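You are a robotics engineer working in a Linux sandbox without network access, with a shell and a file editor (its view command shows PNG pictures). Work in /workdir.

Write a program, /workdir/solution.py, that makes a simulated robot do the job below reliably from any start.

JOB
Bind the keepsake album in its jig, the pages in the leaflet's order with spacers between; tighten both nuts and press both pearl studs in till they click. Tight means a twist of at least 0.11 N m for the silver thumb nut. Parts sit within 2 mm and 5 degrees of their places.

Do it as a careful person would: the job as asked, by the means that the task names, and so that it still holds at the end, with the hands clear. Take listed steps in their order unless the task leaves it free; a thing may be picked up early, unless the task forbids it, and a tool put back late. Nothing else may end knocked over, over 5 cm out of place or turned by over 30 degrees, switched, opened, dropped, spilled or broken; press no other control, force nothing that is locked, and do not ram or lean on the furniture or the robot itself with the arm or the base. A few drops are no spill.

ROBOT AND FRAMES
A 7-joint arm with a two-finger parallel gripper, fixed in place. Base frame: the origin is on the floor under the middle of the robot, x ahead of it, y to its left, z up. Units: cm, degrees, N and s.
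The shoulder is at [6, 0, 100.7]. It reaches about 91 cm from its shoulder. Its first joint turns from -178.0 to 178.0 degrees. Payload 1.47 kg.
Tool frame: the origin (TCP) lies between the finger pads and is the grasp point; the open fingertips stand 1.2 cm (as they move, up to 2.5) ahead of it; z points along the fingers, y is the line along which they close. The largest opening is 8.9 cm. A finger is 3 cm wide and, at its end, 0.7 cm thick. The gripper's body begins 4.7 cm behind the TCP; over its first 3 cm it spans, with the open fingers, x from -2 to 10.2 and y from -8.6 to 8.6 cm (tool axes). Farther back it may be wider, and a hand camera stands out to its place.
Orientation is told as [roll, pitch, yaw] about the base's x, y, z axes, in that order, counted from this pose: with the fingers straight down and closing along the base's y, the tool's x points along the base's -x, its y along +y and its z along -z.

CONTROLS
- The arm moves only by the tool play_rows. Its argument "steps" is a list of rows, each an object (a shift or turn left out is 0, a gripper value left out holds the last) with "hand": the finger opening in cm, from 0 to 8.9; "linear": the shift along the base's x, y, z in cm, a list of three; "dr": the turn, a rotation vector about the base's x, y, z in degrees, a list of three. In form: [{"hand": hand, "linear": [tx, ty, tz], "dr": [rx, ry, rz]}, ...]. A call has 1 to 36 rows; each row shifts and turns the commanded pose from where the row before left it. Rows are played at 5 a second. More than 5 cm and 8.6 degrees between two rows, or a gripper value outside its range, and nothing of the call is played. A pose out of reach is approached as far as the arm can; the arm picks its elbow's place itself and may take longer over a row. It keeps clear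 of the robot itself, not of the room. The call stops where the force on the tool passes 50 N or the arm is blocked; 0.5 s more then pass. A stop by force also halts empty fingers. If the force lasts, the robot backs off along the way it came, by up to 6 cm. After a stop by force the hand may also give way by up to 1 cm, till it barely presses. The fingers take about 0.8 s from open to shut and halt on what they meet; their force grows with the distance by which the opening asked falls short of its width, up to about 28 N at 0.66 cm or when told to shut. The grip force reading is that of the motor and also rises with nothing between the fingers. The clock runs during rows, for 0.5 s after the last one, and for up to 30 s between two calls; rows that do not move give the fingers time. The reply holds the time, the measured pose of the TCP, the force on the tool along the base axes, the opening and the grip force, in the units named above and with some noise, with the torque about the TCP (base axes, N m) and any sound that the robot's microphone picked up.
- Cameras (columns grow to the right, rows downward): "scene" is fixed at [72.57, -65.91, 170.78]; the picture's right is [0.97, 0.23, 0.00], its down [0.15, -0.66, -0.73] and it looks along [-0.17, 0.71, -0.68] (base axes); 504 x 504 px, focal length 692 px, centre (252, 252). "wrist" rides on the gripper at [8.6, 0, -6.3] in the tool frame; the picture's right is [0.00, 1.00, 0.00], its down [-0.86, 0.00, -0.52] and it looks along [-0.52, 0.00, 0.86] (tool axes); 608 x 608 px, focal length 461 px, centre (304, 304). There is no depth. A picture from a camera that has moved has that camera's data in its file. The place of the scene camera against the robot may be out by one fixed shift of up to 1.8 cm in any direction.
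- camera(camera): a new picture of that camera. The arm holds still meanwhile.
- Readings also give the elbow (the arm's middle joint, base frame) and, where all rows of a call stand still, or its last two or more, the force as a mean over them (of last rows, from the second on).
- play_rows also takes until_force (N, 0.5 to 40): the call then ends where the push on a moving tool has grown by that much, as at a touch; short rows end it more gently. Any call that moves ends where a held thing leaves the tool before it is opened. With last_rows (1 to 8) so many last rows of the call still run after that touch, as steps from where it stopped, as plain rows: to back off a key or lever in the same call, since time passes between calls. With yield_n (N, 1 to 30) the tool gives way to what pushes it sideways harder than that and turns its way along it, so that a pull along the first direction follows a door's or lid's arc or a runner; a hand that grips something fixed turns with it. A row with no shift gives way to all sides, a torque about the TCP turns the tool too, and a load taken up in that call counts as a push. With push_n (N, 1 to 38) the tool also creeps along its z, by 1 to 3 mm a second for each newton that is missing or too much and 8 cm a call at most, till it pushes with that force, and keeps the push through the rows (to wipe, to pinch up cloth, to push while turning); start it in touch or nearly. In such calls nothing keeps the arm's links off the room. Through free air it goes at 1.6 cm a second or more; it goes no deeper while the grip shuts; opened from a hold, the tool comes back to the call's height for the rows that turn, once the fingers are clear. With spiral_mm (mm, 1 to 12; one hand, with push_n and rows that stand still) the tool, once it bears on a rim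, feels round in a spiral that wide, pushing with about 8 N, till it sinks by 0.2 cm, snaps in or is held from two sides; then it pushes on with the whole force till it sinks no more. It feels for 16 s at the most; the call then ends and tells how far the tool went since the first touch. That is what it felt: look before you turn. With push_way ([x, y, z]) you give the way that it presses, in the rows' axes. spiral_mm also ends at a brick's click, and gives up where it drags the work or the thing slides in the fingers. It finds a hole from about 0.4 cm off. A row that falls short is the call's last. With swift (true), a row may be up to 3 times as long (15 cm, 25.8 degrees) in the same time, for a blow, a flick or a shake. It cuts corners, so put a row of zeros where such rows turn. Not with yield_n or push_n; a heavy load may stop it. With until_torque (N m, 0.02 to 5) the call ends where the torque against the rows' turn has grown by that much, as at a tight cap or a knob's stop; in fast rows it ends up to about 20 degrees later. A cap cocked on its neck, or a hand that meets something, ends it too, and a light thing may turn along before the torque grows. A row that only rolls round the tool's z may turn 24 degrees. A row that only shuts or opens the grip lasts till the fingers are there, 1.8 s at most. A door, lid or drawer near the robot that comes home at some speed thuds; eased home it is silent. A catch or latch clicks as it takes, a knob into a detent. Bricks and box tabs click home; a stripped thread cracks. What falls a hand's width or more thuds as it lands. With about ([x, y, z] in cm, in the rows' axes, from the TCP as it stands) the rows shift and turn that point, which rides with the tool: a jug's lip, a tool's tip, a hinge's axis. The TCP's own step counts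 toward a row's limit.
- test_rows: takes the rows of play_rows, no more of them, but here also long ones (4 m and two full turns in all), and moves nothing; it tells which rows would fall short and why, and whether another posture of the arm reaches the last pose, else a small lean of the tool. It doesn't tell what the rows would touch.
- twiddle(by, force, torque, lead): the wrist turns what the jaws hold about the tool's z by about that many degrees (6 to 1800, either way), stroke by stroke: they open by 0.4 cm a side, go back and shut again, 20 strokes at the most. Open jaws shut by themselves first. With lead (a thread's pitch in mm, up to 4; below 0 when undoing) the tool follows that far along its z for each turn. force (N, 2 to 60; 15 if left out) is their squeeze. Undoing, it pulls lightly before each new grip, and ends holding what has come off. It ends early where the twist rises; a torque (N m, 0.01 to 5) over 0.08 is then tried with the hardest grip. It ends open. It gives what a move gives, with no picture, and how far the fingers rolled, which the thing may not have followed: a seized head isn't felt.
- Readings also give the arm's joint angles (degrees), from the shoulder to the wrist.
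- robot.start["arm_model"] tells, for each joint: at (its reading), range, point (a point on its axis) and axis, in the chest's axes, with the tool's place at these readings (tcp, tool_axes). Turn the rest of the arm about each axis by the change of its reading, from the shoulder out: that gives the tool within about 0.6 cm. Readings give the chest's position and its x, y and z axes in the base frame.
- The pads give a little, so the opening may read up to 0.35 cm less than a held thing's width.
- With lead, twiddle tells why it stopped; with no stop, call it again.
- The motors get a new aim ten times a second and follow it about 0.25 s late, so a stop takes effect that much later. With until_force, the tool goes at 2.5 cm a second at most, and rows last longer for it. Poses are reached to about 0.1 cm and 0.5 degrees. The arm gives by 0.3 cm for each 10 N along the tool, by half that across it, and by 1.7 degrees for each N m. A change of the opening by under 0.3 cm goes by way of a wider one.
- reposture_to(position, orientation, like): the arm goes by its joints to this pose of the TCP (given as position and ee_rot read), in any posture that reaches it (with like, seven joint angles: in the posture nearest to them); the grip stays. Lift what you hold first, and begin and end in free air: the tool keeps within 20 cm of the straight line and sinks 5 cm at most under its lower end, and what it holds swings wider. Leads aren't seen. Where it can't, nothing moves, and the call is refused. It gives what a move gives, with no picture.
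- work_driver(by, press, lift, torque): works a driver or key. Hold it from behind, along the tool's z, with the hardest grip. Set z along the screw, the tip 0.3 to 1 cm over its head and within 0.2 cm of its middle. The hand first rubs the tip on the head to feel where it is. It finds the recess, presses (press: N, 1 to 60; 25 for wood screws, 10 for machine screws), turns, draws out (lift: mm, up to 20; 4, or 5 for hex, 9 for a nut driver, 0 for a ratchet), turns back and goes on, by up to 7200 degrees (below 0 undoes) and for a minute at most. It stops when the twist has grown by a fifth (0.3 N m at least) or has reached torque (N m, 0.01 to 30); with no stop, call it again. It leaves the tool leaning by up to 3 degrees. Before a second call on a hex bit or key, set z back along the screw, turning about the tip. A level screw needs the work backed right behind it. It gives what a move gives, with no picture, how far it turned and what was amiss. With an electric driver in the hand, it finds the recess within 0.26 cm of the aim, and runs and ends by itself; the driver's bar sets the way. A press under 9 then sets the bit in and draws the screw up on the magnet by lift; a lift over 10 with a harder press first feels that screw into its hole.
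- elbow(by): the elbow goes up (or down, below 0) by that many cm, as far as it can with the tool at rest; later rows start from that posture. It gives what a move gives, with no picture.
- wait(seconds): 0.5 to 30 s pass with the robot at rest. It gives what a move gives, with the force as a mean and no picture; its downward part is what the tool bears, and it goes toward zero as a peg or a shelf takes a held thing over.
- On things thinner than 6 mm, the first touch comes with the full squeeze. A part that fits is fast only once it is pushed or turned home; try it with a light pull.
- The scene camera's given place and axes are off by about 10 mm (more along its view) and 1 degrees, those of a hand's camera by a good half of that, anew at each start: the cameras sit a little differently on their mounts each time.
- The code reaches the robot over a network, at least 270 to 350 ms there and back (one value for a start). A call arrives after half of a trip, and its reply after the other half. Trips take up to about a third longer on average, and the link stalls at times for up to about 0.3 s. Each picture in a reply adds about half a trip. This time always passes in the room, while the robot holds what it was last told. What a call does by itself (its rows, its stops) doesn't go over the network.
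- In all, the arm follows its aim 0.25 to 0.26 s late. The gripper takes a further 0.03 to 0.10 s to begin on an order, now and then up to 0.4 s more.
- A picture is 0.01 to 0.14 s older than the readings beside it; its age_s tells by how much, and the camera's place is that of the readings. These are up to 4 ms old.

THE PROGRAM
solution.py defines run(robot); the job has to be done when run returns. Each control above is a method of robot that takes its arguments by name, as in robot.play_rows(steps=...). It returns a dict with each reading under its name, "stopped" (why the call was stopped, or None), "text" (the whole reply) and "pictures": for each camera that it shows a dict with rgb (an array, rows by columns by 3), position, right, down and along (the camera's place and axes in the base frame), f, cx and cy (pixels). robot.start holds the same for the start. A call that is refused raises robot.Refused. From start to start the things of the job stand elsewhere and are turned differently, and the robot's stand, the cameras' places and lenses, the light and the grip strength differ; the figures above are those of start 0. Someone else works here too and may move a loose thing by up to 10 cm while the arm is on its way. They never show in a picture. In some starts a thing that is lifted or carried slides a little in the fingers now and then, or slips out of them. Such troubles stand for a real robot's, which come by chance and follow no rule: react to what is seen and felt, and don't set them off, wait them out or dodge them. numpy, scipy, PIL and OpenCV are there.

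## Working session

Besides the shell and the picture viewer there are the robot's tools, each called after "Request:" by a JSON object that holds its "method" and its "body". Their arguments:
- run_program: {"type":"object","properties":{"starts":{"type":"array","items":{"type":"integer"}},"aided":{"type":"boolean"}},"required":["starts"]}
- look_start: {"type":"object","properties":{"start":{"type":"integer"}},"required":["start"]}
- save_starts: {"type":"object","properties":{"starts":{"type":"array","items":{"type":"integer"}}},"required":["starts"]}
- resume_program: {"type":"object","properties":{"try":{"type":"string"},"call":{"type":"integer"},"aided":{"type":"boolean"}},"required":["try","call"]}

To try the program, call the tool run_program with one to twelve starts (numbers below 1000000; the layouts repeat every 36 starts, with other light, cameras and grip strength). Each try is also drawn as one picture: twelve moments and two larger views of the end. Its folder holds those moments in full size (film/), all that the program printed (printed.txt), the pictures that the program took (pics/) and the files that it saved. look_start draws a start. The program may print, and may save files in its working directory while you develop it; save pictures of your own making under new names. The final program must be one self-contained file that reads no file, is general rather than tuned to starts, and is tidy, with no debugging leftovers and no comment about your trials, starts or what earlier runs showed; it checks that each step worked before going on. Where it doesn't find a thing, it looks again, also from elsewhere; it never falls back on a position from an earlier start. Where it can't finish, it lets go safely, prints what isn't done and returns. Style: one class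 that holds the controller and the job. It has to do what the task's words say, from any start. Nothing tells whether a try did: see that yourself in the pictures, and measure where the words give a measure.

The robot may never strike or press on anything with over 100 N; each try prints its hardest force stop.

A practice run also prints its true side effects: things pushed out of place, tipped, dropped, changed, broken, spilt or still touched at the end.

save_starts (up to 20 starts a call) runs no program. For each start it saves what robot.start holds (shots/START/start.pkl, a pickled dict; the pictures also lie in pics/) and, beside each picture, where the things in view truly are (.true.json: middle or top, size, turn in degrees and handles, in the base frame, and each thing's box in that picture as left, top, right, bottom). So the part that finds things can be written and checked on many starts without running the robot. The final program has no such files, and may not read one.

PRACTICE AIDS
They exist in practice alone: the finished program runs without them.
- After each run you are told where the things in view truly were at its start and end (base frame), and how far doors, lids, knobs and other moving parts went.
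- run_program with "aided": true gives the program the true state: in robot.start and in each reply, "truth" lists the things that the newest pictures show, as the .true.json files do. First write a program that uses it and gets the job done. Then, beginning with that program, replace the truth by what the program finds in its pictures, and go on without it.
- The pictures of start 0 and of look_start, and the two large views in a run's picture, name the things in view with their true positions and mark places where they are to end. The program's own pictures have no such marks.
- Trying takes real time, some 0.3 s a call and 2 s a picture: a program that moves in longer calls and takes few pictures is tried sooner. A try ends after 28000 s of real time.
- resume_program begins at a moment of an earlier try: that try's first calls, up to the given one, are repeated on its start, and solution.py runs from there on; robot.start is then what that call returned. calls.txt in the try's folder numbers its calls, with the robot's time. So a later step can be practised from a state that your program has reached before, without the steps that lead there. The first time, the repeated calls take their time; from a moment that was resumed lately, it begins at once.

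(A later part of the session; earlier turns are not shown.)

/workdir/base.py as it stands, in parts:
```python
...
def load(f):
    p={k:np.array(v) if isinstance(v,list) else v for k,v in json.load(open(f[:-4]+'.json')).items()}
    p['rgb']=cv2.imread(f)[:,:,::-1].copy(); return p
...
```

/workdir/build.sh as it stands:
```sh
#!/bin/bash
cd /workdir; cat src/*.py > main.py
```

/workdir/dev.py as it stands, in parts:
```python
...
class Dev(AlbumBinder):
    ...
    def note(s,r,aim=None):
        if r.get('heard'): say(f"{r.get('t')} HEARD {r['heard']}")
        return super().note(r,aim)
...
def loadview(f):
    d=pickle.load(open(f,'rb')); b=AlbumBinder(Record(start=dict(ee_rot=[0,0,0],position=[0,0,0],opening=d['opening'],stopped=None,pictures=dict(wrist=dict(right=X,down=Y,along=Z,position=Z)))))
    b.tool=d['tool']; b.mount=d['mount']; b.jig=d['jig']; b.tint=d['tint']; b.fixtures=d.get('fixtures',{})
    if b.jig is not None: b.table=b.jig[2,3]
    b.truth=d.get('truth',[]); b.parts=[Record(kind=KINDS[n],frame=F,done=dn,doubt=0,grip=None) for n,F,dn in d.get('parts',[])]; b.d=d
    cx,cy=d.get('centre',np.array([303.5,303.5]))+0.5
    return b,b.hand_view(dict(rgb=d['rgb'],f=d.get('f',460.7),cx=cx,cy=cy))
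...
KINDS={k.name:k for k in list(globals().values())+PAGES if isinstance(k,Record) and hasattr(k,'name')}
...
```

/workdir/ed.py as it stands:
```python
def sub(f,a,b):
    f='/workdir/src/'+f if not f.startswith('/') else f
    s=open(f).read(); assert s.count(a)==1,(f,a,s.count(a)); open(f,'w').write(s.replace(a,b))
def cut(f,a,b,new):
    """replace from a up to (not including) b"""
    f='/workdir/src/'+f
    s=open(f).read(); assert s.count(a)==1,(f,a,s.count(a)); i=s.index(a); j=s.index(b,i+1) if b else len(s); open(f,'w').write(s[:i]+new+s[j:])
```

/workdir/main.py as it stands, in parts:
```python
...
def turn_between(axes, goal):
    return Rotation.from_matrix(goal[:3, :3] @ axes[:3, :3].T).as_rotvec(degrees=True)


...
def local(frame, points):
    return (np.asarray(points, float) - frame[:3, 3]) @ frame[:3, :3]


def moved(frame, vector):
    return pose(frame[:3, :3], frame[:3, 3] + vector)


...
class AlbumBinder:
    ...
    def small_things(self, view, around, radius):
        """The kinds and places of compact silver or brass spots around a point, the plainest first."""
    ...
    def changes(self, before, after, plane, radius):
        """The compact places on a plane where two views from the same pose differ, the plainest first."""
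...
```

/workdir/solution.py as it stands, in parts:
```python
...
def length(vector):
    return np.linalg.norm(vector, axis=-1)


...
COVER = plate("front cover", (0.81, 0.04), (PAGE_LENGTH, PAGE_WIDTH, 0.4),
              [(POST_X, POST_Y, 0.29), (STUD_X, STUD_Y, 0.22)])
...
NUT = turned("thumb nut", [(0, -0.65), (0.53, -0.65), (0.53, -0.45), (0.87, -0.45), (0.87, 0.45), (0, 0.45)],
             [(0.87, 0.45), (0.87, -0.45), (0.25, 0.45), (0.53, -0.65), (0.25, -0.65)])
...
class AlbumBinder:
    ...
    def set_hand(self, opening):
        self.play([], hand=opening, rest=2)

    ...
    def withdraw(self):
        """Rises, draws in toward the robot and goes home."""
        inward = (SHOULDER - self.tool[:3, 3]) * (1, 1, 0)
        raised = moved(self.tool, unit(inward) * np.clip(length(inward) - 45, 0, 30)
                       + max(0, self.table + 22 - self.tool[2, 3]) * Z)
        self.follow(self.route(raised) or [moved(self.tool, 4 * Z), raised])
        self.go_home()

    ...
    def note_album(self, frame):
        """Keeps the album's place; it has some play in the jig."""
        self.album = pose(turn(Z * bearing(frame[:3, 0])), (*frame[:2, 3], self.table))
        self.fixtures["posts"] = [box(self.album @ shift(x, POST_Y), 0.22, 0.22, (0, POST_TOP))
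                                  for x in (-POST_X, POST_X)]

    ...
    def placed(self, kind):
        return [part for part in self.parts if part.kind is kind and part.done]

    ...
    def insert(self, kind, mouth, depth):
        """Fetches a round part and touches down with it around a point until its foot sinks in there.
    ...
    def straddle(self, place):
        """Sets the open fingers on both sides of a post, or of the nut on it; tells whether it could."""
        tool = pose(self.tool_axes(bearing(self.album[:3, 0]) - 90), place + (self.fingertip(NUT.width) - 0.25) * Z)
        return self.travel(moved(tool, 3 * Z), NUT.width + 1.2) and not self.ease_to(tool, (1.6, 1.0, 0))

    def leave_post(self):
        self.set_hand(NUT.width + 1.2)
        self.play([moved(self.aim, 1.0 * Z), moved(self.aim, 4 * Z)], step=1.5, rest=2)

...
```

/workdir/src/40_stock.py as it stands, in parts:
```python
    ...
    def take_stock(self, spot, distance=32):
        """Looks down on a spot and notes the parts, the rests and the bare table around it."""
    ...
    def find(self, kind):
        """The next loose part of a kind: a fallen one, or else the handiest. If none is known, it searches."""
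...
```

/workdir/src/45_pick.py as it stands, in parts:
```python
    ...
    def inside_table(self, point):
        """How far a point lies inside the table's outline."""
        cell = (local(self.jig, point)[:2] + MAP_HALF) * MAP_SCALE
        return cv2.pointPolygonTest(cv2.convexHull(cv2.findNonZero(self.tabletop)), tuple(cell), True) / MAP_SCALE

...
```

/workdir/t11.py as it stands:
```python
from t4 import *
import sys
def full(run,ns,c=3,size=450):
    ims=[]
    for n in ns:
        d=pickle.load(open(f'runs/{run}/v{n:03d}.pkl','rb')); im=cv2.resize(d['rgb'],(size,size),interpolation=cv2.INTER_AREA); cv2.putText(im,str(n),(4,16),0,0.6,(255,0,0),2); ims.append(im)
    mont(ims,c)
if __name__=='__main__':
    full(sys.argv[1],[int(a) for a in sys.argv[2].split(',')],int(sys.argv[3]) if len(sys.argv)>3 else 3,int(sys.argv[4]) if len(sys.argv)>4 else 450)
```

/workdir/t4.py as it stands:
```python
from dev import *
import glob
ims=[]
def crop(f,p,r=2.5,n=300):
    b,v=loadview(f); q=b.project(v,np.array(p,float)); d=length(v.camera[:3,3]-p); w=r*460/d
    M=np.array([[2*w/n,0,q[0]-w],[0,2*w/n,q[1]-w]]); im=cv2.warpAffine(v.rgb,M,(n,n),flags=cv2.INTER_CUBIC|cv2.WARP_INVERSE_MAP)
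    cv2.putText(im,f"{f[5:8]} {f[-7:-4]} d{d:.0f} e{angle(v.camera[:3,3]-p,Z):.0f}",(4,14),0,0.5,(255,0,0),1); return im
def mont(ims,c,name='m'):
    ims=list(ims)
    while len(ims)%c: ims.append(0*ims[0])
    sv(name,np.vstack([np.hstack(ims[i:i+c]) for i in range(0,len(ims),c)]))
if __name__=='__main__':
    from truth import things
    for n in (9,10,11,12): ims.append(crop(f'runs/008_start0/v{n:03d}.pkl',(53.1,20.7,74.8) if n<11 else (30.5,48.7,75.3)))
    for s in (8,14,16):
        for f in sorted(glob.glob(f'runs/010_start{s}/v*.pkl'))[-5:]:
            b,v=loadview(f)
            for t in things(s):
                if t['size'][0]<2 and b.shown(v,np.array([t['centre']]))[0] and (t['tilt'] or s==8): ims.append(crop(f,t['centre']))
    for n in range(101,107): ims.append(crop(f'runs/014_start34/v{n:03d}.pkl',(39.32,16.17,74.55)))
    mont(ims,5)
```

View /workdir/v/m.png

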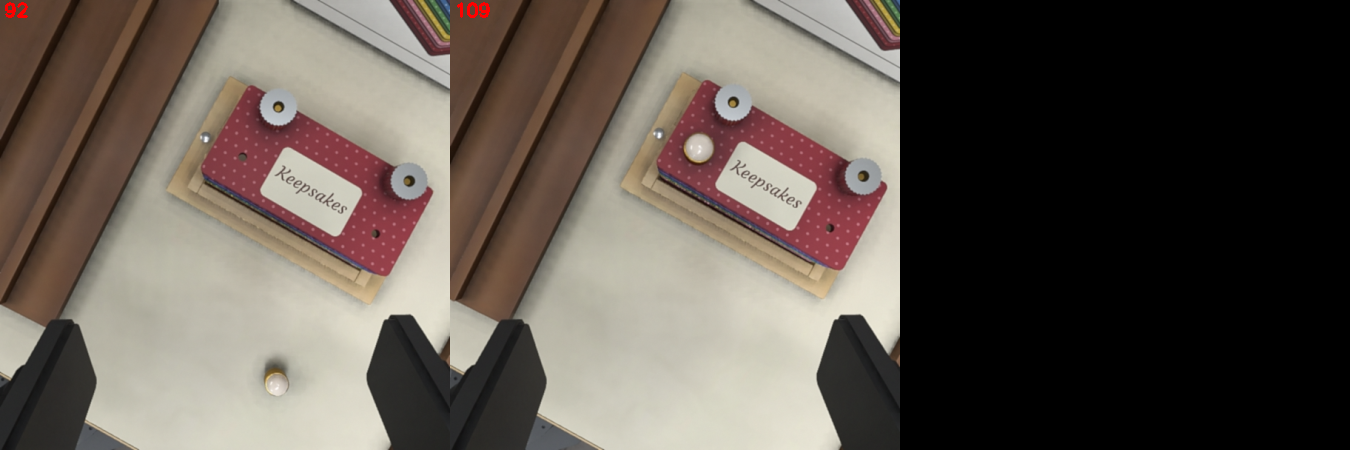

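```bash
cd /workdir; awk '$2>1612 && $2<1640' runs/055_start253/calls.txt | head -14; grep -n -E "FAILED|lose:|grip_at|put_down|HEARD|insert|survey" runs/055_start252/steps.txt | tail -42 | cut -c1-190; cat src/40_stock.py
```

```text
604 1612.6 s play_rows
605 1613.7 s elbow
606 1614.7 s play_rows
607 1615.1 s camera
608 1617.7 s play_rows
609 1619.7 s reposture_to
610 1624.7 s play_rows
611 1627.6 s play_rows
612 1629.8 s play_rows
613 1632.2 s play_rows
614 1632.5 s camera
615 1634.6 s play_rows
616 1635.9 s play_rows
617 1637.2 s wait
26:358 v32 grip_at: True spacer [-17.53  -5.73   2.06] yaw -0.4 tilt [0.4 0.4] lean 0 yaw -45 d0.55 o1.4 [-0.01  0.11  1.98] pitch 0.3 roll -0.4
29:402 v35 grip_at: True green page [ 34.01 -11.57   1.84] yaw -1.3 tilt [-0.2 -0. ] lean 0 yaw -226 d0.55 o5.18 [ 0.13 -0.03  1.66] pitch 0.1 roll -0.6
32:447 v38 grip_at: True spacer [-17.52  -1.71   2.08] yaw -0.4 tilt [0.5 0.5] lean 0 yaw -45 d0.55 o1.41 [ 0.01 -0.02  1.89] pitch 0.0 roll -0.5
35:490 v41 grip_at: True blue page [20.6  -3.03  1.83] yaw -1.3 tilt [-0.5 -0.3] lean 0 yaw -226 d0.55 o5.21 [-0.16 -0.04  1.79] pitch 0.2 roll -0.5
38:532 v44 grip_at: True spacer [-17.32   2.34   2.02] yaw -0.3 tilt [-0.4 -0.2] lean 0 yaw -225 d0.55 o1.38 [-0.16  0.2   1.94] pitch 0.1 roll -0.3
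41:573 v47 grip_at: True purple page [ 20.44 -11.25   1.83] yaw -1.4 tilt [-0.3 -0.3] lean 0 yaw -226 d0.55 o5.2 [-0.1  -0.06  1.67] pitch -0.3 roll -0.3
44:616 v50 grip_at: True spacer [-17.28   6.36   2.08] yaw -0.3 tilt [ 1.  -0.4] lean 0 yaw -225 d0.55 o1.41 [-0.04  0.03  2.03] pitch 0.2 roll 0.9
52:670 v54 lose: front cover was [36.67 10.03  1.39] now [[34.4, 3.4, 1.4]]
53:691 v55 grip_at: True front cover [34.36  3.45  1.36] yaw -67.1 tilt [ -0.  -10.8] lean 27 yaw -112 d0.55 o5.22 [0.45 0.1  2.88] pitch 38.1 roll 0.1
59:787 v63 grip_at: True thumb nut [-27.09  -8.68   1.45] yaw 44.9 tilt [-0. -0.] lean 0 yaw -135 d0.60 o1.74 [-0.07 -0.06  2.17] pitch -0.0 roll 0.2
63:814 v66 insert: True thumb nut mouth [-3.67  2.08  5.72] foot [-3.62  2.13  8.39]
70:1038 v72 grip_at: True thumb nut [-27.81  -1.97   1.45] yaw 44.9 tilt [ 0. -0.] lean 0 yaw -135 d0.60 o1.73 [-0.01 -0.12  2.17] pitch -0.1 roll -0.3
75:1075 v77 insert: True thumb nut mouth [3.6  2.04 5.75] foot [3.5  1.96 8.18]
86:1346 v83 grip_at: True pearl stud [  8.75 -12.54   0.75] yaw 44.9 tilt [-0. -0.] lean 0 yaw -105 d0.32 o1.46 [-0.09  0.03  2.43] pitch 0.0 roll -0.0
89:1369.2 HEARD snap
91:1373 v86 insert: True pearl stud mouth [-3.97 -0.75  4.95] foot [-3.88 -0.68  7.59]
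96:1425 v93 lose: pearl stud was [16.6  4.4  0.9] now [[-21.3, 14.4, 0.9], [18.7, 3.6, 0.9], [18.9, 7.5, 0.9]]
99:1445 v97 lose: pearl stud was [18.7  3.6  0.9] now [[-21.3, 14.4, 0.9], [18.9, 7.5, 0.9], [-0.3, -21.5, 0.9], [-2.7, -23.1, 0.9]]
103:1479 v101 lose: pearl stud was [ -2.7 -23.1   0.9] now [[-21.3, 14.4, 0.9], [18.9, 7.5, 0.9], [-0.3, -21.5, 0.9], [-0.2, 0.2, 5.7], [-1.2, -1.3, 5.7], [0.7, -1.3, 5.7]]
106:1501 v105 lose: pearl stud was [-1.22 -1.29  5.73] now [[-21.3, 14.4, 0.9], [18.9, 7.5, 0.9], [-0.3, -21.5, 0.9], [-0.2, 0.2, 5.7], [0.7, -1.3, 5.7]]
109:1524 v109 lose: pearl stud was [ 0.68 -1.29  5.73] now [[-21.3, 14.4, 0.9], [18.9, 7.5, 0.9], [-0.3, -21.5, 0.9], [0.0, 0.1, 5.7], [1.0, -1.3, 5.7], [6.9, -6.3, 0.9], [7.4, 6.6, 0.9]]
112:1548 v113 lose: pearl stud was [0.03 0.14 5.73] now [[-21.3, 14.4, 0.9], [18.9, 7.5, 0.9], [-0.3, -21.5, 0.9], [1.0, -1.3, 5.7], [6.9, -6.3, 0.9], [7.4, 6.6, 0.9]]
115:1573 v117 lose: pearl stud was [ 0.98 -1.33  5.73] now [[-21.3, 14.4, 0.9], [18.9, 7.5, 0.9], [-0.3, -21.5, 0.9], [6.9, -6.3, 0.9], [7.4, 6.6, 0.9], [-5.1, 2.7, 5.7]]
118:1595 v121 lose: pearl stud was [-5.05  2.71  5.73] now [[-21.3, 14.4, 0.9], [18.9, 7.5, 0.9], [-0.3, -21.5, 0.9], [6.9, -6.3, 0.9], [7.4, 6.6, 0.9]]
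121:1618 v125 lose: pearl stud was [ -0.3 -21.5   0.9] now [[-21.3, 14.4, 0.9], [18.9, 7.5, 0.9], [6.9, -6.3, 0.9], [7.4, 6.6, 0.9], [-7.7, -22.6, 0.9], [-5.7, -21.6, 0.9], [-9.5, -21.2, 0.9
124:1644 v129 lose: pearl stud was [-0.29  0.18  5.73] now [[-21.3, 14.4, 0.9], [18.9, 7.5, 0.9], [6.9, -6.3, 0.9], [7.4, 6.6, 0.9], [-7.7, -22.6, 0.9], [-5.7, -21.6, 0.9], [-9.5, -21.2, 0.9
126:1656 v130 follow: FAILED path 14 None [  6. -15.  61. 168.  51.  -4. -14.]
129:1690 v133 lose: pearl stud was [ -7.7 -22.6   0.9] now [[-21.3, 14.4, 0.9], [18.9, 7.5, 0.9], [6.9, -6.3, 0.9], [7.4, 6.6, 0.9], [-5.7, -21.6, 0.9], [-8.9, -20.4, 0.9]]
131:1703 v134 follow: FAILED path 14 None [  0. -16.  64. 168.  45.  -5.  -7.]
134:1740 v137 lose: pearl stud was [ -5.7 -21.6   0.9] now [[-21.3, 14.4, 0.9], [18.9, 7.5, 0.9], [6.9, -6.3, 0.9], [7.4, 6.6, 0.9], [-8.9, -20.4, 0.9]]
136:1755 v138 follow: FAILED path 14 None [  3. -14.  52. 160. -60.   8.  95.]
139:1788 v141 lose: pearl stud was [ -8.9 -20.4   0.9] now [[-21.3, 14.4, 0.9], [18.9, 7.5, 0.9], [6.9, -6.3, 0.9], [7.4, 6.6, 0.9]]
142:1813 v145 lose: pearl stud was [ 6.9 -6.3  0.9] now [[-21.3, 14.4, 0.9], [18.9, 7.5, 0.9], [7.4, 6.6, 0.9]]
145:1838 v149 lose: pearl stud was [7.4 6.6 0.9] now [[-21.3, 14.4, 0.9], [18.9, 7.5, 0.9], [-0.7, 0.2, 5.7], [-1.2, -1.3, 5.7]]
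148:1861 v153 lose: pearl stud was [-1.21 -1.3   5.73] now [[-21.3, 14.4, 0.9], [18.9, 7.5, 0.9], [-0.7, 0.2, 5.7]]
151:1888 v157 lose: pearl stud was [-0.69  0.25  5.73] now [[-21.3, 14.4, 0.9], [18.9, 7.5, 0.9]]
154:1911 v161 lose: pearl stud was [18.9  7.5  0.9] now [[-21.3, 14.4, 0.9]]
158:1946 v164 grip_at: True pearl stud [-21.11  14.64   0.75] yaw 44.9 tilt [-0.  0.] lean 20 yaw 0 d0.44 o1.46 [ 0.56 -0.04  2.34] pitch -19.8 roll -0.3
160:1962 v165 put_down: [-0.06 -9.87  8.36] lean 19 yaw -75
162:2004 v168 grip_at: True pearl stud [ -0.   -10.09   0.75] yaw 44.9 tilt [-0. -0.] lean 10 yaw -180 d0.32 o1.48 [ 0.9  -0.12  2.35] pitch -10.1 roll 0.4
165:2028.0 HEARD snap
167:2032 v171 insert: True pearl stud mouth [ 3.84 -0.74  5.02] foot [ 3.83 -0.52  7.64]

    # ---------------------------------------------------------------- taking stock

    def look_at(self, target, distance, leans=(31, 20, 40, 10, 50, 0, 60), pixel=(0, -20)):
        """A picture of a point from the first side that the hand can safely get to, or None."""
        obstacles, ahead = self.obstacles(), bearing(self.jig[:3, 0]) - 90
        for farther, lean, side in product((0, 5, 10), leans, (0, -30, 30, -60, 60)):
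            tool = self.looking(target, distance + farther, self.tool_axes(ahead + side, lean), pixel)
            if (self.reaches(tool) and self.clearance(tool, WIDE_OPEN, obstacles) > 1.5
                    and self.clearance(tool, 0, obstacles) > 0.5 and self.travel(tool, WIDE_OPEN)):
                return self.snap()
        return None

    def read_leaflet(self):
        for distance, leans in ((46, (62, 56, 50)), (52, (56, 50, 44)), (40, (64, 58, 52))):
            view = self.look_at(carry(self.jig, (2, 16, 11)), distance, leans)
            sheet = view and self.spot_leaflet(view)
            order = sheet is not None and self.page_order(view, sheet)
            if order:
                self.fixtures["leaflet"] = [box(sheet, 21.1, (foot, 15), (-19, face))
                                            for foot, face in ((-15.6, -0.2), (-12.5, 0.2))]
                return order
        raise Unfinished("the leaflet could not be read")

    def loose(self, kind):
        return [part for part in self.parts if part.kind is kind and not part.done]

    def placed(self, kind):
        return [part for part in self.parts if part.kind is kind and part.done]

    def survey(self, wanted=None, aside=(0, 0)):
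        """Looks over the table: all of it, or until a part of the wanted kind turns up."""
        for x, y, distance in SURVEY:
            if not self.loose(wanted):
                self.take_stock(carry(self.jig, (x + aside[0], y + aside[1], 0)), distance)

    def take_stock(self, spot, distance=32):
        """Looks down on a spot and notes the parts, the rests and the bare table around it."""
        spot = np.r_[spot[:2], self.table]
        view = self.look_at(spot, distance)
        if view is None:
            return
        top = self.album[:3, 3] + Z * max([part.frame[2, 3] - self.table for part in self.parts if part.done] + [1])
        areas = [(spot + 1.5 * Z, 26)] + [(top + 0.7 * Z, 7)] * int(length(top - spot) < 15)
        for kind, (middle, radius) in product((SPACER, COVER, *PAGES), areas):
            if kind is SPACER or not self.placed(kind):
                for frame in self.spot_plates(view, kind, middle, radius):
                    if not self.threaded(kind, frame) and (kind is not SPACER or frame[2, 3] < middle[2] + 2.5):
                        self.enter(kind, frame, view)
        for kind, place in self.small_things(view, spot + 0.9 * Z, 26):
            self.enter(kind, pose(place=place), view)
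        for cover in self.placed(COVER):
            for kind, place in self.small_things(view, cover.frame[:3, 3] + 0.8 * Z, 6):
                x, y, _ = local(cover.frame, place)
                if abs(x) < PAGE_LENGTH / 2 and abs(y) < PAGE_WIDTH / 2 and np.hypot(abs(x) - POST_X, y - POST_Y) > 1:
                    self.enter(kind, pose(place=place), view)
        for rest, kinds in ((SPACER_REST, [SPACER]), (PAGE_REST, PAGES)):
            places = [part.frame[:3, 3] for kind in kinds for part in self.loose(kind)]
            if rest.name not in self.fixtures and len(places) > 3 and length(np.mean(places, 0) - spot) < 18:
                self.note_rest(view, rest, np.mean(places, 0), 23)
        bare = self.flatten(view, self.bare_table(view), self.jig, MAP_HALF, MAP_SCALE)
        self.tabletop |= cv2.morphologyEx(bare, cv2.MORPH_CLOSE, np.ones((9, 9)))

    def note_rest(self, view, rest, around, radius):
        """Notes a rest and its rails, if the picture shows it within a radius of a point."""
        for frame in self.spot_plates(view, rest, np.r_[around[:2], self.table + 0.8], radius)[:1]:
            frame = pose(turn(Z * bearing(frame[:3, 0])), (*frame[:2, 3], self.table + 0.8))
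            self.fixtures[rest.name] = [box(frame, *rest.spans)] + [
                box(frame @ shift(x), 0.4, rest.width / 2, (0, 0.8)) for x in rest.rails]

    def threaded(self, kind, frame):
        """Whether a plate at this pose has both posts through its holes."""
        holes = local(self.album, carry(frame, [(x, y, 0) for x, y, _ in kind.holes[:2]]))
        return (length(np.c_[abs(holes[:, 0]) - POST_X, holes[:, 1] - POST_Y]) < 0.5).all()

    def enter(self, kind, frame, view):
        """Notes a part that was seen, unless it is known from a better view."""
        pixel = self.project(view, frame[:3, 3])
        seen = new_part(kind, frame, length(pixel - view.centre))
        for part in self.parts:
            apart = length(self.project(view, part.frame[:3, 3]) - pixel)
            if (part.kind is kind and not part.done and (kind is not SPACER or apart < 18) if kind.flat
                    else not part.kind.flat and apart < 20):
                if seen.doubt < part.doubt and not part.done:
                    vars(part).update(vars(seen))
                return
        if kind.flat or self.misses(seen) < 3:
            self.parts.append(seen)

    def misses(self, part):
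        """How often a close look has found nothing where this part seems to be."""
        return sum(kind is part.kind and length(place - part.frame[:3, 3]) < 1.5 for kind, place in self.missed)

    def take_overview(self):
        """Keeps a picture of the album and the table around it, with the places of the nuts and studs."""
        view = self.look_at(self.jig[:3, 3], OVERVIEW_DISTANCE)
        self.overview = view and (view, [part.frame[:3, 3] for part in self.parts if not part.kind.flat])

    def note_changes(self, kind):
        """Notes a fallen nut or stud at each place where something has turned up since the overview."""
        before, known = self.overview
        if self.travel(before.tool, WIDE_OPEN):
            view, cover = self.snap(), self.placed(COVER)[0].frame
            eye = view.camera[:3, 3]
            for place in self.changes(before, view, moved(self.jig, 0.9 * Z), 26)[:4]:
                raised = eye + (place - eye) * (eye[2] - cover[2, 3] - 0.8) / (eye[2] - place[2])
                place = raised if (abs(local(cover, raised)) < COVER.size / 2 + Z).all() else place
                if all(length(self.project(view, place) - self.project(view, other)) > 12 for other in known):
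                    self.enter(kind, pose(place=place), view)

    def lose(self, part):
        """Forgets where a part was, and looks for it around there."""
        self.parts = [other for other in self.parts if other is not part]
        self.take_stock(part.frame[:3, 3])
        if self.overview:
            self.note_changes(part.kind)

    def miss(self, part):
        """Notes that a part could not be had at its place, and looks for it anew."""
        self.missed.append((part.kind, part.frame[:3, 3]))
        self.lose(part)

    def examine(self, part):
        """Takes a close look at a part, and tells whether it is there."""
        place, kind = part.frame[:3, 3], part.kind
        if kind.flat:
            view = self.look_at(place, 22)
            found, frame = kind, view and self.confirm_plate([view], kind, part.frame)
        else:
            views = [self.look_at(place, 19, pixel=(aside, -60)) for aside in (-170, 170)]
            found, frame = all(views) and self.confirm_round(views, place) or (kind, None)
        others = self.placed(found) + [other for other in self.loose(found) if other.doubt < part.doubt == np.inf]
        if frame is None or any(length((other.frame - frame)[:3, 3]) < (0.3 if kind.flat else 0.9) for other in others):
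            self.miss(part)
            return False
        part.kind, part.frame, part.doubt = found, frame, 0
        self.parts = [other for other in self.parts if other is part or other.done or other.kind is not part.kind
                      or length((other.frame - frame)[:3, 3]) > 0.8]
        return found is kind

    def from_jig(self, part):
        """How far a part lies from the jig and the album."""
        return gap([box(part.frame, *part.kind.spans)], [box(self.jig, 7.6, 4.1, (0, 8))])

    def find(self, kind):
        """The next loose part of a kind: a fallen one, or else the handiest. If none is known, it searches."""
        def rank(part):
            misses, fallen = self.misses(part), self.from_jig(part) < 0.3 or part.doubt == np.inf
            return misses - 4 * fallen, length(part.frame[:3, 3] - SHOULDER)

        for aside in ((0, 0), (-5, 6), (5, -6)):
            self.survey(kind, aside)
        if not self.loose(kind):
            raise Unfinished(f"no {kind.name} was found")
        return min(self.loose(kind), key=rank)
```

```bash
cd /workdir; grep -n "def fetch" -A32 src/45_pick.py; grep -n "self.lose(\|self.miss(\|overview" src/*.py | cut -c1-150; sed -n '/def small_things/,/def confirm_round/p' src/38_rounds.py; sed -n '/def changes/,/^$/p' src/*.py; sed -n 92,112p runs/055_start252/steps.txt | cut -c1-150; grep -m2 -n "survey\|stock" runs/055_start252/steps.txt | cut -c1-900
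```

```text
437:    def fetch(self, kind, suits):
438-        """Gets a part of this kind into the fingers with a grip that suits, shifting it first if need be."""
439-        for _ in range(20):
440-            part = self.find(kind)
441-            if (part.doubt == np.inf or part.doubt and not kind.flat) and not self.examine(part):
442-                continue
443-            picked = self.pick(part, suits)
444-            if picked:
445-                return part
446-            if picked is None:
447-                self.rearrange(part)
448-        raise Unfinished(f"a {kind.name} could not be picked up")
src/10_arm.py:12:        self.jig = self.album = self.overview = None
src/40_stock.py:94:    def take_overview(self):
src/40_stock.py:97:        self.overview = view and (view, [part.frame[:3, 3] for part in self.parts if not part.kind.flat])
src/40_stock.py:100:        """Notes a fallen nut or stud at each place where something has turned up since the overview."""
src/40_stock.py:101:        before, known = self.overview
src/40_stock.py:115:        if self.overview:
src/40_stock.py:121:        self.lose(part)
src/40_stock.py:134:            self.miss(part)
src/45_pick.py:95:            self.miss(part)
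src/45_pick.py:417:            self.lose(part)
src/45_pick.py:419:            self.miss(part)
src/60_job.py:243:        self.take_overview()
src/60_job.py:270:        self.take_overview()
    def small_things(self, view, around, radius):
        """The kinds and places of compact silver or brass spots around a point, the plainest first."""
        scale, plane, bare = 10, moved(self.jig, around - self.jig[:3, 3]), self.bare_table(view)
        if not bare.any():
            return []
        free = cv2.fillConvexPoly(0 * view.clear, cv2.convexHull(cv2.findNonZero(bare)), 1)
        free *= cv2.erode(view.clear, np.ones((5, 5)))
        plates = [box(part.frame, *part.kind.spans) for part in self.parts if part.kind.flat]
        for solid in self.fixtures["leaflet"] + self.fixtures["jig"] + plates if around[2] < self.table + 4 else ():
            self.blank(view, free, solid)
        colour, free = (self.flatten(view, image, plane, (radius, radius), scale) for image in (view.colour, free))
        red, blue, light = cv2.split(colour)
        lines = [cv2.line(np.zeros((31, 31), np.uint8), (k, 0), (30 - k, 30), 1) for k in range(0, 30, 5)]
        lines += [line.T[::-1].copy() for line in lines]
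        bluer, yellower, greyer = (
            np.min([cv2.morphologyEx(image, cv2.MORPH_TOPHAT, line) for line in lines], 0) * (free > 0.99)
            for image in (blue, -blue, -red))
        silver = np.clip(np.maximum(bluer - 0.02, greyer - 0.3) / 0.08, 0, 1) * (np.hypot(red, blue) < 0.16)
        brass = (np.clip((yellower - 0.03) / 0.12, 0, 1) * (blue + 0.55 * red < -0.16)
                 * (light > np.median(view.colour[bare > 0, 2]) - 0.75))
        silver, brass = (cv2.GaussianBlur(image, (0, 0), 0.5 * scale) for image in (silver, brass))
        ground = sum(self.likeness(colour, *tone) for tone in ((TABLE_COLOUR, 0.07), (BROWN, 0.2), (COVER.colour, 0.3)))
        strength = (silver + brass) * (cv2.blur(ground, (45, 45)) > 0.3)
        peaks = np.argwhere((strength == cv2.dilate(strength, np.ones((19, 19)))) & (strength > 0.08))
        return [(STUD if brass[row, column] > 0.045 else NUT,
                 carry(plane, (column / scale - radius, row / scale - radius, 0)))
                for row, column in sorted(peaks, key=lambda peak: -strength[tuple(peak)])]

    def changes(self, before, after, plane, radius):
        """The compact places on a plane where two views from the same pose differ, the plainest first."""
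        scale, near = 10, np.ones((3, 3))
        old, new = (self.flatten(view, view.colour * np.float32((2, 2, 1)), plane, (radius, radius), scale)
                    for view in (before, after))
        shown = self.flatten(after, before.clear * after.clear, plane, (radius, radius), scale)
        shown = cv2.erode(shown, np.ones((15, 15))) > 0.99
        new -= np.median((new - old)[shown], 0)
        excess = np.maximum(np.maximum(new - cv2.dilate(old, near), cv2.erode(old, near) - new), 0)
        strength = cv2.GaussianBlur(np.minimum(length(excess), 0.25) * shown, (0, 0), 0.5 * scale)
        strength = cv2.morphologyEx(strength, cv2.MORPH_TOPHAT, np.ones((45, 45)))
        peaks = np.argwhere((strength == cv2.dilate(strength, np.ones((25, 25)))) & (strength > 0.06))
        return [carry(plane, (column / scale - radius, row / scale - radius, 0))
                for row, column in sorted(peaks, key=lambda peak: -strength[tuple(peak)])]

    def confirm_round(self, views, around):
    def changes(self, before, after, plane, radius):
        """The compact places on a plane where two views from the same pose differ, the plainest first."""
        scale, near = 10, np.ones((3, 3))
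        old, new = (self.flatten(view, view.colour * np.float32((2, 2, 1)), plane, (radius, radius), scale)
                    for view in (before, after))
        shown = self.flatten(after, before.clear * after.clear, plane, (radius, radius), scale)
        shown = cv2.erode(shown, np.ones((15, 15))) > 0.99
        new -= np.median((new - old)[shown], 0)
        excess = np.maximum(np.maximum(new - cv2.dilate(old, near), cv2.erode(old, near) - new), 0)
        strength = cv2.GaussianBlur(np.minimum(length(excess), 0.25) * shown, (0, 0), 0.5 * scale)
        strength = cv2.morphologyEx(strength, cv2.MORPH_TOPHAT, np.ones((45, 45)))
        peaks = np.argwhere((strength == cv2.dilate(strength, np.ones((25, 25)))) & (strength > 0.06))
        return [carry(plane, (column / scale - radius, row / scale - radius, 0))
                for row, column in sorted(peaks, key=lambda peak: -strength[tuple(peak)])]

1380 v86 ease_to: stopped at [-0.09 -0.03  0.03] F [1.0, 0.7, 0.6] stopped in row 8: the force on the tool 
1384 v86 push_stud: [-3.97 -0.75  4.95] wanted 1 clicks 1
1399 v89 view_album: [-0.05  0.21  4.93] yaw -0.7 tilt [-3.8 -0.6]
1425 v93 changes: []
1425 v93 lose: pearl stud was [16.6  4.4  0.9] now [[-21.3, 14.4, 0.9], [18.7, 3.6, 0.9], [18.9, 7.5, 0.9]]
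1425 v93 examine: False pearl stud [16.6  4.4  0.9] yaw 44.9 tilt [0. 0.]
1445 v97 changes: [[-0.3, -21.5], [-2.7, -23.1]]
1445 v97 lose: pearl stud was [18.7  3.6  0.9] now [[-21.3, 14.4, 0.9], [18.9, 7.5, 0.9], [-0.3, -21.5, 0.9], [-2.7, -23.1, 0.9]]
1445 v97 examine: False pearl stud [18.7  3.6  0.9] yaw 44.9 tilt [0. 0.]
1469 v99 go_home: [  39.  -14.   -5.  117.   -1.   78. -101.]
1479 v101 changes: [[-0.2, 0.4], [-1.4, -1.3], [0.8, -1.3]]
1479 v101 lose: pearl stud was [ -2.7 -23.1   0.9] now [[-21.3, 14.4, 0.9], [18.9, 7.5, 0.9], [-0.3, -21.5, 0.9], [-0.2, 0.2, 5.7], [-1.2, -1.3, 5.7],
1479 v101 examine: False pearl stud [ -2.7 -23.1   0.9] yaw 44.9 tilt [0. 0.]
1501 v105 changes: []
1501 v105 lose: pearl stud was [-1.22 -1.29  5.73] now [[-21.3, 14.4, 0.9], [18.9, 7.5, 0.9], [-0.3, -21.5, 0.9], [-0.2, 0.2, 5.7], [0.7, -1.3, 5.7]]
1501 v105 examine: False pearl stud [-1.22 -1.29  5.73] yaw 44.9 tilt [0. 0.]
1524 v109 changes: [[1.1, -1.3], [0.0, 0.4], [6.9, -6.3], [7.4, 6.6]]
1524 v109 lose: pearl stud was [ 0.68 -1.29  5.73] now [[-21.3, 14.4, 0.9], [18.9, 7.5, 0.9], [-0.3, -21.5, 0.9], [0.0, 0.1, 5.7], [1.0, -1.3, 5.7], [
1524 v109 examine: False pearl stud [ 0.68 -1.29  5.73] yaw 44.9 tilt [0. 0.]
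1548 v113 changes: []
1548 v113 lose: pearl stud was [0.03 0.14 5.73] now [[-21.3, 14.4, 0.9], [18.9, 7.5, 0.9], [-0.3, -21.5, 0.9], [1.0, -1.3, 5.7], [6.9, -6.3, 0.9], [7.
6:83 v14 survey: spacer[-17.3   6.3   2. ] spacer[-17.3   2.3   2. ] spacer[-17.3  -1.7   2. ] spacer[-17.4  -5.7   1.9] spacer[-17.5 -13.7   2.1] spacer[-17.4  -9.7   2.1] nut[-27.9  -1.9   0.9] nut[-27.1  -8.8   0.9] stud[-21.3  14.4   0.9] blue[20.7 -3.1  1.7] stud[16.6  4.4  0.9] stud[18.7  3.6  0.9] stud[  8.3 -12.3   0.9] stud[18.9  7.5  0.9] front[36.7 10.   1. ] pink[34.3 -3.5  1.7] yellow[20.9  5.2  1.4] green[ 34.1 -11.7   1.8] purple[ 20.5 -11.3   1.8] ['table', 'jig', 'posts', 'leaflet', 'spacer rest', 'page rest']
```

```bash
cd /workdir; grep -n "tabletop" src/*.py | cut -c1-170; grep -n "def on_table" -A8 src/*.py | cut -c1-170; cat > t57.py <<'E'
from dev import *
r='runs/055_start252/'
b,v0=loadview(r+'v087.pkl')
for n in range(93,163,4):
    c,v=loadview(r+f'v{n:03d}.pkl')
    print(n,(v.camera-v0.camera)[:3,3],turn_between(v0.camera,v.camera),[local(b.jig,p)[:2].round(1).tolist() for p in b.changes(v0,v,moved(b.jig,0.9*Z),26)],v.rgb.mean().round(),cv2.Laplacian(v.rgb[200:400,200:400].astype(np.float32),-1).std().round(1))
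E
python t57.py; python t11.py 055_start252 87,109,125 >/dev/null
```

```text
src/10_arm.py:15:        self.tabletop = 0
src/40_stock.py:62:        self.tabletop |= cv2.morphologyEx(bare, cv2.MORPH_CLOSE, np.ones((9, 9)))
src/45_pick.py:189:        return self.tabletop[tuple(np.clip(cells[:, ::-1], 0, np.subtract(self.tabletop.shape, 1)).T)].all()
src/45_pick.py:194:        return cv2.pointPolygonTest(cv2.convexHull(cv2.findNonZero(self.tabletop)), tuple(cell), True) / MAP_SCALE
src/45_pick.py:187:    def on_table(self, points):
src/45_pick.py-188-        cells = ((local(self.jig, points)[:, :2] + MAP_HALF) * MAP_SCALE).round().astype(int)
src/45_pick.py-189-        return self.tabletop[tuple(np.clip(cells[:, ::-1], 0, np.subtract(self.tabletop.shape, 1)).T)].all()
src/45_pick.py-190-
src/45_pick.py-191-    def inside_table(self, point):
src/45_pick.py-192-        """How far a point lies inside the table's outline."""
src/45_pick.py-193-        cell = (local(self.jig, point)[:2] + MAP_HALF) * MAP_SCALE
src/45_pick.py-194-        return cv2.pointPolygonTest(cv2.convexHull(cv2.findNonZero(self.tabletop)), tuple(cell), True) / MAP_SCALE
src/45_pick.py-195-
93 [-0.04 -0.09 -0.13] [0.12 0.12 0.  ] [] 143.0 12.5
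97 [-0.28  0.17  0.15] [0.05 0.19 0.1 ] [[-0.3, -21.5], [-2.7, -23.1]] 140.0 11.8
101 [-0.05  0.16  0.06] [-0.34  0.22  0.05] [[-0.2, 0.4], [-1.4, -1.3], [0.8, -1.3]] 149.0 12.9
105 [ 0.02 -0.01  0.08] [-0.03  0.39 -0.05] [] 133.0 11.3
109 [-0.02 -0.19  0.09] [ 0.18  0.18 -0.05] [[1.1, -1.3], [0.0, 0.4], [6.9, -6.3], [7.4, 6.6]] 151.0 13.0
113 [-0.06 -0.19 -0.2 ] [0.18 0.18 0.25] [] 139.0 12.1
117 [ 0.04 -0.24  0.03] [-0.14  0.14  0.1 ] [] 141.0 12.3
121 [-0.21  0.03 -0.04] [-0.14  0.14  0.2 ] [] 141.0 12.1
125 [-0.13  0.33 -0.25] [-0.41  0.29  0.25] [[-7.7, -22.6], [-5.7, -21.6], [-9.5, -21.2], [-0.3, 0.4]] 145.0 12.6
129 [-0.04  0.25 -0.29] [-0.02  0.26 -0.2 ] [[-5.3, -21.5]] 135.0 11.3
133 [-0.11  0.37  0.07] [ 0.01 -0.13  0.05] [[-6.8, -21.9], [-8.9, -20.4]] 144.0 12.3
137 [ 0.01 -0.26 -0.  ] [-0.12 -0.12 -0.2 ] [] 142.0 12.3
141 [-0.15 -0.03 -0.05] [-0.26  0.02 -0.  ] [] 141.0 12.3
145 [ 0.06 -0.02 -0.06] [0.11 0.25 0.05] [] 143.0 12.5
149 [-0.07  0.11 -0.14] [ 0.2  -0.08  0.35] [[-0.8, 0.5], [-1.4, -1.3]] 148.0 12.8
153 [-0.17 -0.1  -0.14] [-0.18 -0.18 -0.25] [] 139.0 11.9
157 [-0.03  0.11  0.04] [ 0.08 -0.2   0.05] [] 136.0 11.3
161 [-0.1   0.11  0.04] [ 0.13 -0.01  0.25] [] 146.0 12.5
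```

View /workdir/v/m.png

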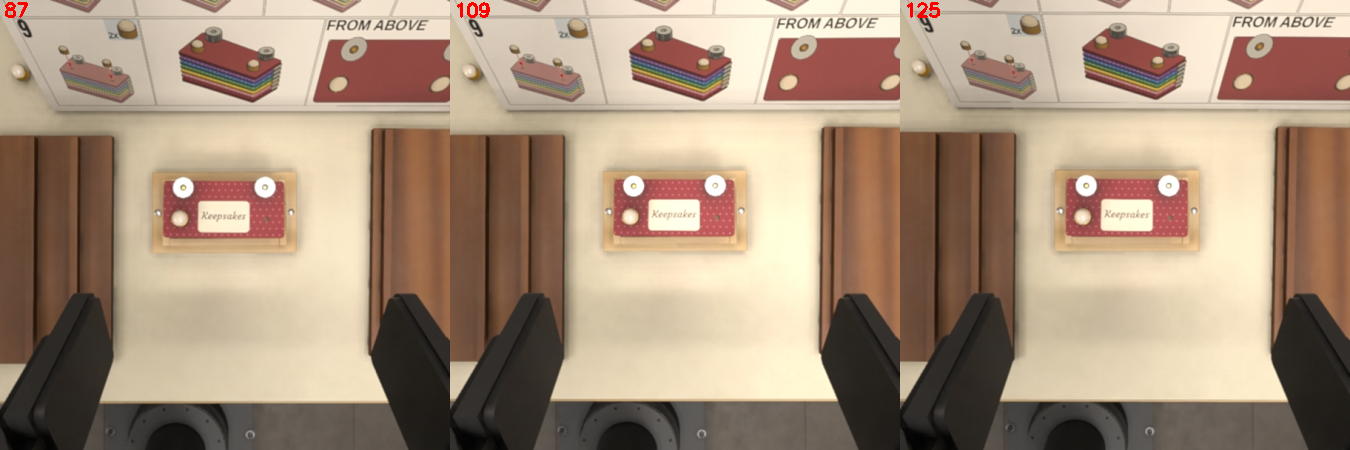

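```bash
cd /workdir; python - <<'E'
from ed import *
sub('40_stock.py','''        for kind, place in self.small_things(view, spot + 0.9 * Z, 26):
''','''        self.parts = [part for part in self.parts if not self.ornament(part)]
        for kind, place in self.small_things(view, spot + 0.9 * Z, 26):
''')
sub('40_stock.py','''    def note_rest(self, view''','''    def ornament(self, part):
        """Whether what seemed a nut or a stud from afar lies within a loose plate, and so is a part of it."""
        return not part.kind.flat and 0 < part.doubt < np.inf and any(
            (abs(local(other.frame, part.frame[:3, 3])[:2]) < other.kind.size[:2] / 2).all()
            for other in self.parts if other.kind.flat and not other.done)

    def note_rest(self, view''')
sub('40_stock.py','''            for place in self.changes(before, view, moved(self.jig, 0.9 * Z), 26)[:4]:
''','''            places = self.changes(before, view, moved(self.jig, 0.9 * Z), 26)
            for place in [place for place in places if self.inside_table(place) > -0.5][:4]:
''')
sub('40_stock.py','''        """Forgets where a part was, and looks for it around there."""
        self.parts = [other for other in self.parts if other is not part]
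        self.take_stock(part.frame[:3, 3])
        if self.overview:
''','''        """Forgets where a part was and looks for it around there, the harder if it is surely missing."""
        self.parts = [other for other in self.parts if other is not part]
        self.take_stock(part.frame[:3, 3])
        if self.overview and (part.doubt in (0, np.inf) or sum(other.kind is part.kind for other in self.parts) < 2):
''')
sub('45_pick.py','''        for _ in range(20):
            part = self.find(kind)''','''        for _ in range(36):
            part = self.find(kind)''')
E
./build.sh; cat src/45_pick.py | sed -n 60,125p; sed -n 400,448p src/45_pick.py; for r in runs/055_start25[13] runs/055_start2[67]*; do grep -h "lose:" $r/steps.txt | cut -c1-130 | sed "s/^/${r: -3} /"; done
```

```text
            for opening in (width + 1.2, width + 0.7):
                hand = self.hand_boxes(tool, opening) + self.hand_boxes(raised, opening)
                if gap(hand[:6], obstacles) > 0.05 and gap(hand[6:], obstacles) > 0.5:
                    if suits is None or suits(grip):
                        return Record(tool=tool, opening=opening, depth=depth)
                    unsuitable.add(key)
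                    break
        return None

    def last_look(self, part):
        """The pose of a part that still lies under the hand, or None."""
        view = self.snap()
        if part.kind.flat:
            return self.confirm_plate([view], part.kind, part.frame)
        frame, share = self.fit([view], part.kind, part.frame, (0.2, 0.1), (1, 1, 9, 20, 20, 20))
        return part.frame if share > 0.5 and length(frame[:3, 3] - part.frame[:3, 3]) < 0.15 else None

    def pick(self, part, suits=None):
        """Picks a part up in a way that suits, after a last look from just above it.

        A part that has eluded that look before, but was found there again, is hidden and taken unseen.
        Returns None if there is no such way or it has failed too often, else whether the part came along.
        """
        plan = part.fumbles < 3 and self.choose_pinch(part, suits)
        if not plan:
            return None
        hovers = (moved(plan.tool, up * Z - back * plan.tool[:3, 2]) for up, back in ((6, 0), (3, 3), (3, 0)))
        if not any(self.reaches(hover, 0.3) and self.travel(hover, plan.opening) for hover in hovers):
            self.failed_pinches.append(plan.tool)
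            return None
        frame = self.last_look(part)
        if frame is None and not part.doubt and self.misses(part) > 1:
            frame = part.frame
        if frame is None:
            self.failed_pinches.append(plan.tool)
            self.miss(part)
            return False
        part.frame, part.doubt = frame, 0
        pinch = self.choose_pinch(part, suits)
        if not pinch or length(turn_between(plan.tool, pinch.tool)) > 25 or length((plan.tool - pinch.tool)[:3, 3]) > 3:
            return False
        if not self.grip_at(part, pinch):
            self.failed_pinches.append(pinch.tool)
            part.fumbles += 1
        return self.held is part

    def grip_at(self, part, pinch):
        """Comes down, shuts the fingers and lifts; tells whether the part came along.

        A page that lies flat is pinched gently, with the fingertips pressed onto what it lies on.
        """
        pressed, width = moved(pinch.tool, -0.3 * Z), part.kind.width
        others = [box(other.frame, *other.kind.spans) for other in self.parts if other is not part]
        shallow = pinch.depth < SHALLOW and gap(self.finger_boxes(pressed, width + 0.75), others) > 0
        opening = width + 0.75 if shallow else pinch.opening
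        self.play([moved(pinch.tool, 3 * Z), moved(pinch.tool, 1.6 * Z)], hand=opening, step=1.5, rest=2)
        if self.ease_to(pinch.tool, (1.0, 0)) and not shallow:
            self.play([moved(self.tool, 0.08 * Z)])
        if self.tool[2, 3] - pinch.tool[2, 3] < pinch.depth - 0.08 * (not shallow):
            if shallow:
                self.play([self.corrected(moved(pinch.tool, -0.6 * Z))], step=0.2, rest=3)
            self.set_hand(width - 0.45 if shallow else max(0, width - 1.5))
            self.held, self.pinched_at, part.grip = part, pinch.tool, np.linalg.inv(self.tool) @ part.frame
        part.doubt = np.inf
        by_posts = gap([box(part.frame, *part.kind.spans)], self.fixtures["posts"]) < 0.3
        self.play([moved(self.tool if shallow else self.aim, 0.6 * Z)], step=0.3, rest=0)
                            for other in (tool, above, *self.sweep(tool, moved(tool, way))))
                    and all(gap(self.hand_boxes(other, opening)[2:], obstacles) > 0.2
                            for other in self.sweep(tool, end))
                    and self.travel(above, opening)):
                self.failed_pinches.append(tool)
                self.ease_to(tool, (1.5, 0.8, -0.4))
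                self.play([moved(self.aim, way)], step=0.25, push_n=2, push_way=[0, 0, -1], until_force=10)
                self.play([moved(self.tool, Z), moved(self.tool, 6 * Z)], step=1.5)
                return True
        return False

    def bring_near(self, part):
        """Shifts a part that no pinch can take, or what hems it in, and looks for the part again."""
        means = [self.make_room] * all(map(self.placed, PAGES))
        if part.kind.width == PAGE_WIDTH:
            means = (means + [self.swivel, self.hook]) * bool(self.from_jig(part) > 2)
        if any(shift_by(part) for shift_by in means + [self.drag]):
            self.lose(part)
        else:
            self.miss(part)

    def rearrange(self, part):
        """Deals with a part that offers no suitable grip: by a closer look around it, or by shifting it."""
        body = [box(part.frame, *part.kind.spans)]
        doubtful = [part] if part.doubt else [
            other for other in self.parts
            if other.doubt and not other.done and gap([box(other.frame, *other.kind.spans)], body) < 1.5]
        for other in doubtful:
            self.examine(other)
        if not doubtful:
            picked = self.pick(part)
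            if picked:
                self.measure_grip()
                self.put_down()
            elif picked is None:
                self.bring_near(part)

    def fetch(self, kind, suits):
        """Gets a part of this kind into the fingers with a grip that suits, shifting it first if need be."""
        for _ in range(36):
            part = self.find(kind)
            if (part.doubt == np.inf or part.doubt and not kind.flat) and not self.examine(part):
                continue
            picked = self.pick(part, suits)
            if picked:
                return part
            if picked is None:
                self.rearrange(part)
        raise Unfinished(f"a {kind.name} could not be picked up")
251 653 v53 lose: front cover was [32.87  5.78  1.77] now [[30.7, -2.3, 1.8]]
251 682 v55 lose: front cover was [30.67 -2.19  1.82] now [[30.9, -1.1, 1.6]]
253 586 v49 lose: front cover was [37.83  6.24  1.66] now [[38.4, 5.1, 0.5]]
253 611 v51 lose: front cover was [38.36  5.04  0.46] now [[38.3, 4.8, 0.5]]
253 751 v64 lose: thumb nut was [ -4.3  -10.01   1.5 ] now [[10.1, -7.9, 0.9], [-4.9, -17.0, 0.9], [-7.2, -23.1, 0.9], [-7.8, -21.0, 0
253 785 v68 lose: thumb nut was [ -7.2 -23.1   0.9] now [[10.1, -7.9, 0.9], [-4.9, -17.0, 0.9], [-7.8, -21.0, 0.9]]
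253 816 v72 lose: thumb nut was [ -7.8 -21.    0.9] now [[10.1, -7.9, 0.9], [-4.9, -17.0, 0.9]]
253 1367 v96 lose: pearl stud was [5.31 0.64 5.72] now [[-22.3, 18.0, 0.9], [4.4, -10.8, 0.9], [-4.9, 2.9, 5.8]]
253 1392 v100 lose: pearl stud was [-4.88  2.89  5.75] now [[-22.3, 18.0, 0.9], [4.4, -10.8, 0.9]]
267 1195 v79 lose: pearl stud was [-5.1  4.5  0.9] now [[-9.1, 5.3, 0.9], [-32.9, -8.4, 0.9], [13.7, -14.5, 0.9]]
267 1297 v92 lose: pearl stud was [ 13.7 -14.5   0.9] now [[-9.1, 5.3, 0.9]]
268 1270 v81 lose: pearl stud was [-5.4  4.5  0.9] now [[-2.2, -11.2, 0.9], [-21.6, 10.3, 0.9], [13.3, -15.3, 0.9]]
268 1388 v94 lose: pearl stud was [ 13.3 -15.3   0.9] now [[-21.6, 10.3, 0.9]]
269 972 v73 lose: thumb nut was [-4.1   5.7   0.65] now [[-4.1, 5.7, 0.9]]
270 591 v49 lose: front cover was [35.9   5.43  1.95] now [[35.0, -2.0, 1.7]]
```

```bash
cd /workdir; cat > exp3.py <<'E'
import sys; sys.path.insert(0,'/workdir')
from dev import *
import dev
def nut_yaw(robot,nut):
    ts=[t for t in robot.camera(camera='wrist')['truth'] if 'nut' in t['name'] and length(np.array(t['centre'])-nut.frame[:3,3])<2]
    return ts[0]['yaw'] if ts else np.nan
def run(robot):
    d=pickle.load(open('/workdir/runs/055_start253/v121.pkl','rb'))
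    r=robot.wait(seconds=0.5); c=Dev(Record(start=r)); c.robot=robot
    c.mount,c.jig,c.tint,c.fixtures=d['mount'],d['jig'],d['tint'],d['fixtures']; c.table=c.jig[2,3]; c.album=c.jig
    c.parts=[Record(kind=KINDS[n],frame=F,done=dn,doubt=0,grip=None,fumbles=0) for n,F,dn in d['parts']]
    c.note_album(c.placed(COVER)[0].frame)
    for nut in sorted(c.placed(NUT),key=lambda n:-local(c.jig,n.frame[:3,3])[0]):
        print(c.straddle(nut.frame[:3,3])); c.note(robot.play_rows(steps=[{'dr':[0,0,7]}]*3+[{}])); y0=nut_yaw(robot,nut); c.set_hand(0); out=[]
        for k in range(18):
            r=robot.play_rows(steps=[{'dr':[0,0,-2.5*(k>0)]},{}])
            T=np.mean([r['wrist_torque'][2]]+[robot.wait(seconds=0.5)['wrist_torque'][2] for _ in range(2)])
            dd=(nut_yaw(robot,nut)-y0+180)%360-180; out.append(f"{T*100:.0f}/{dd:.0f}/{r['opening']*100-170:.0f}{r.get('heard') or ''}")
        c.note(r); print('FWD',y0,' '.join(out)); c.leave_post()
    c.withdraw()
E
cp exp3.py solution.py; python -c "import exp3"
```

```text
(no output)
```

Request:
{"method": "resume_program", "body": {"try": "055_start253", "call": 609, "aided": true}}

```text
start 253: the program ran to its end; ended at 1825 s after 165 calls; force stops 0; side effects: none; picture: runs/056_start253/film.png
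truly, at the start (base frame, cm): spacer strip middle [35.2, 29.8, 75.8], turned -42.0 degrees; pink page middle [74.7, 1.4, 75.9], turned -45.0 degrees; spacer strip middle [37.9, 32.7, 75.8], turned -42.0 degrees; yellow page middle [70.8, 16.7, 75.9], turned -45.0 degrees; spacer strip middle [40.6, 35.7, 75.8], turned -42.0 degrees; green page middle [69.0, -4.5, 75.9], turned -45.0 degrees; spacer strip middle [43.3, 38.6, 75.8], turned -42.0 degrees; blue page middle [65.1, 10.9, 75.9], turned -45.0 degrees; spacer strip middle [46.0, 41.5, 75.8], turned -42.0 degrees; purple page middle [59.3, 5.1, 75.9], turned -45.0 degrees; spacer strip middle [48.7, 44.5, 75.8], turned -42.0 degrees; front cover middle [86.8, 6.4, 75.6], turned 76.0 degrees; silver thumb nut middle [45.6, 24.6, 74.5], turned -88.0 degrees; pearl stud middle [51.1, 17.5, 74.8], turned 71.0 degrees; silver thumb nut middle [57.2, 16.0, 74.5], turned -13.0 degrees; pearl stud middle [53.1, 57.2, 74.8], turned -2.0 degrees
truly, at the end (base frame, cm): pink page middle [55.9, 28.9, 75.7], turned -45.0 degrees; spacer strip middle [57.2, 30.2, 75.8], turned -45.0 degrees; yellow page middle [55.9, 28.9, 76.3], turned -45.0 degrees; green page middle [55.9, 28.8, 76.9], turned -45.0 degrees; blue page middle [55.9, 28.8, 77.6], turned -45.0 degrees; purple page middle [55.9, 28.8, 78.2], turned -45.0 degrees; front cover middle [55.9, 28.9, 78.7], turned -45.0 degrees; silver thumb nut middle [54.7, 32.7, 79.4], turned 135.0 degrees; pearl stud middle [52.5, 31.0, 79.4], turned 41.0 degrees; silver thumb nut middle [59.7, 27.6, 79.4], turned 172.0 degrees; pearl stud middle [58.0, 25.5, 79.4], turned -90.0 degrees; back cover middle [55.9, 28.8, 77.2], turned -45.0 degrees; spacer rest middle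 [39.7, 39.2, 74.8], turned -42.0 degrees; album leaflet middle [72.1, 40.7, 87.3], turned -45.0 degrees
True
FWD -174.0 1/1/9 3/-2/9 2/-4/9 3/-7/9 4/-9/9 1/-12/9 2/-14/9 12/-14/9 7/-14/9 8/-14/9 6/-14/9 1/-14/4 2/-14/4 -2/-14/4 7/-14/3 12/-14/3 13/-14/3 23/-14/7
True
FWD 142.0 5/0/5 11/-1/5 10/-2/5 10/-3/5 8/-3/9 10/-4/9 9/-4/9 7/-5/9 6/-5/9 2/-5/9 -3/-5/4 2/-5/4 -6/-4/4 5/-4/2 8/-4/2 9/-5/2 8/-6/2 13/-7/7
```

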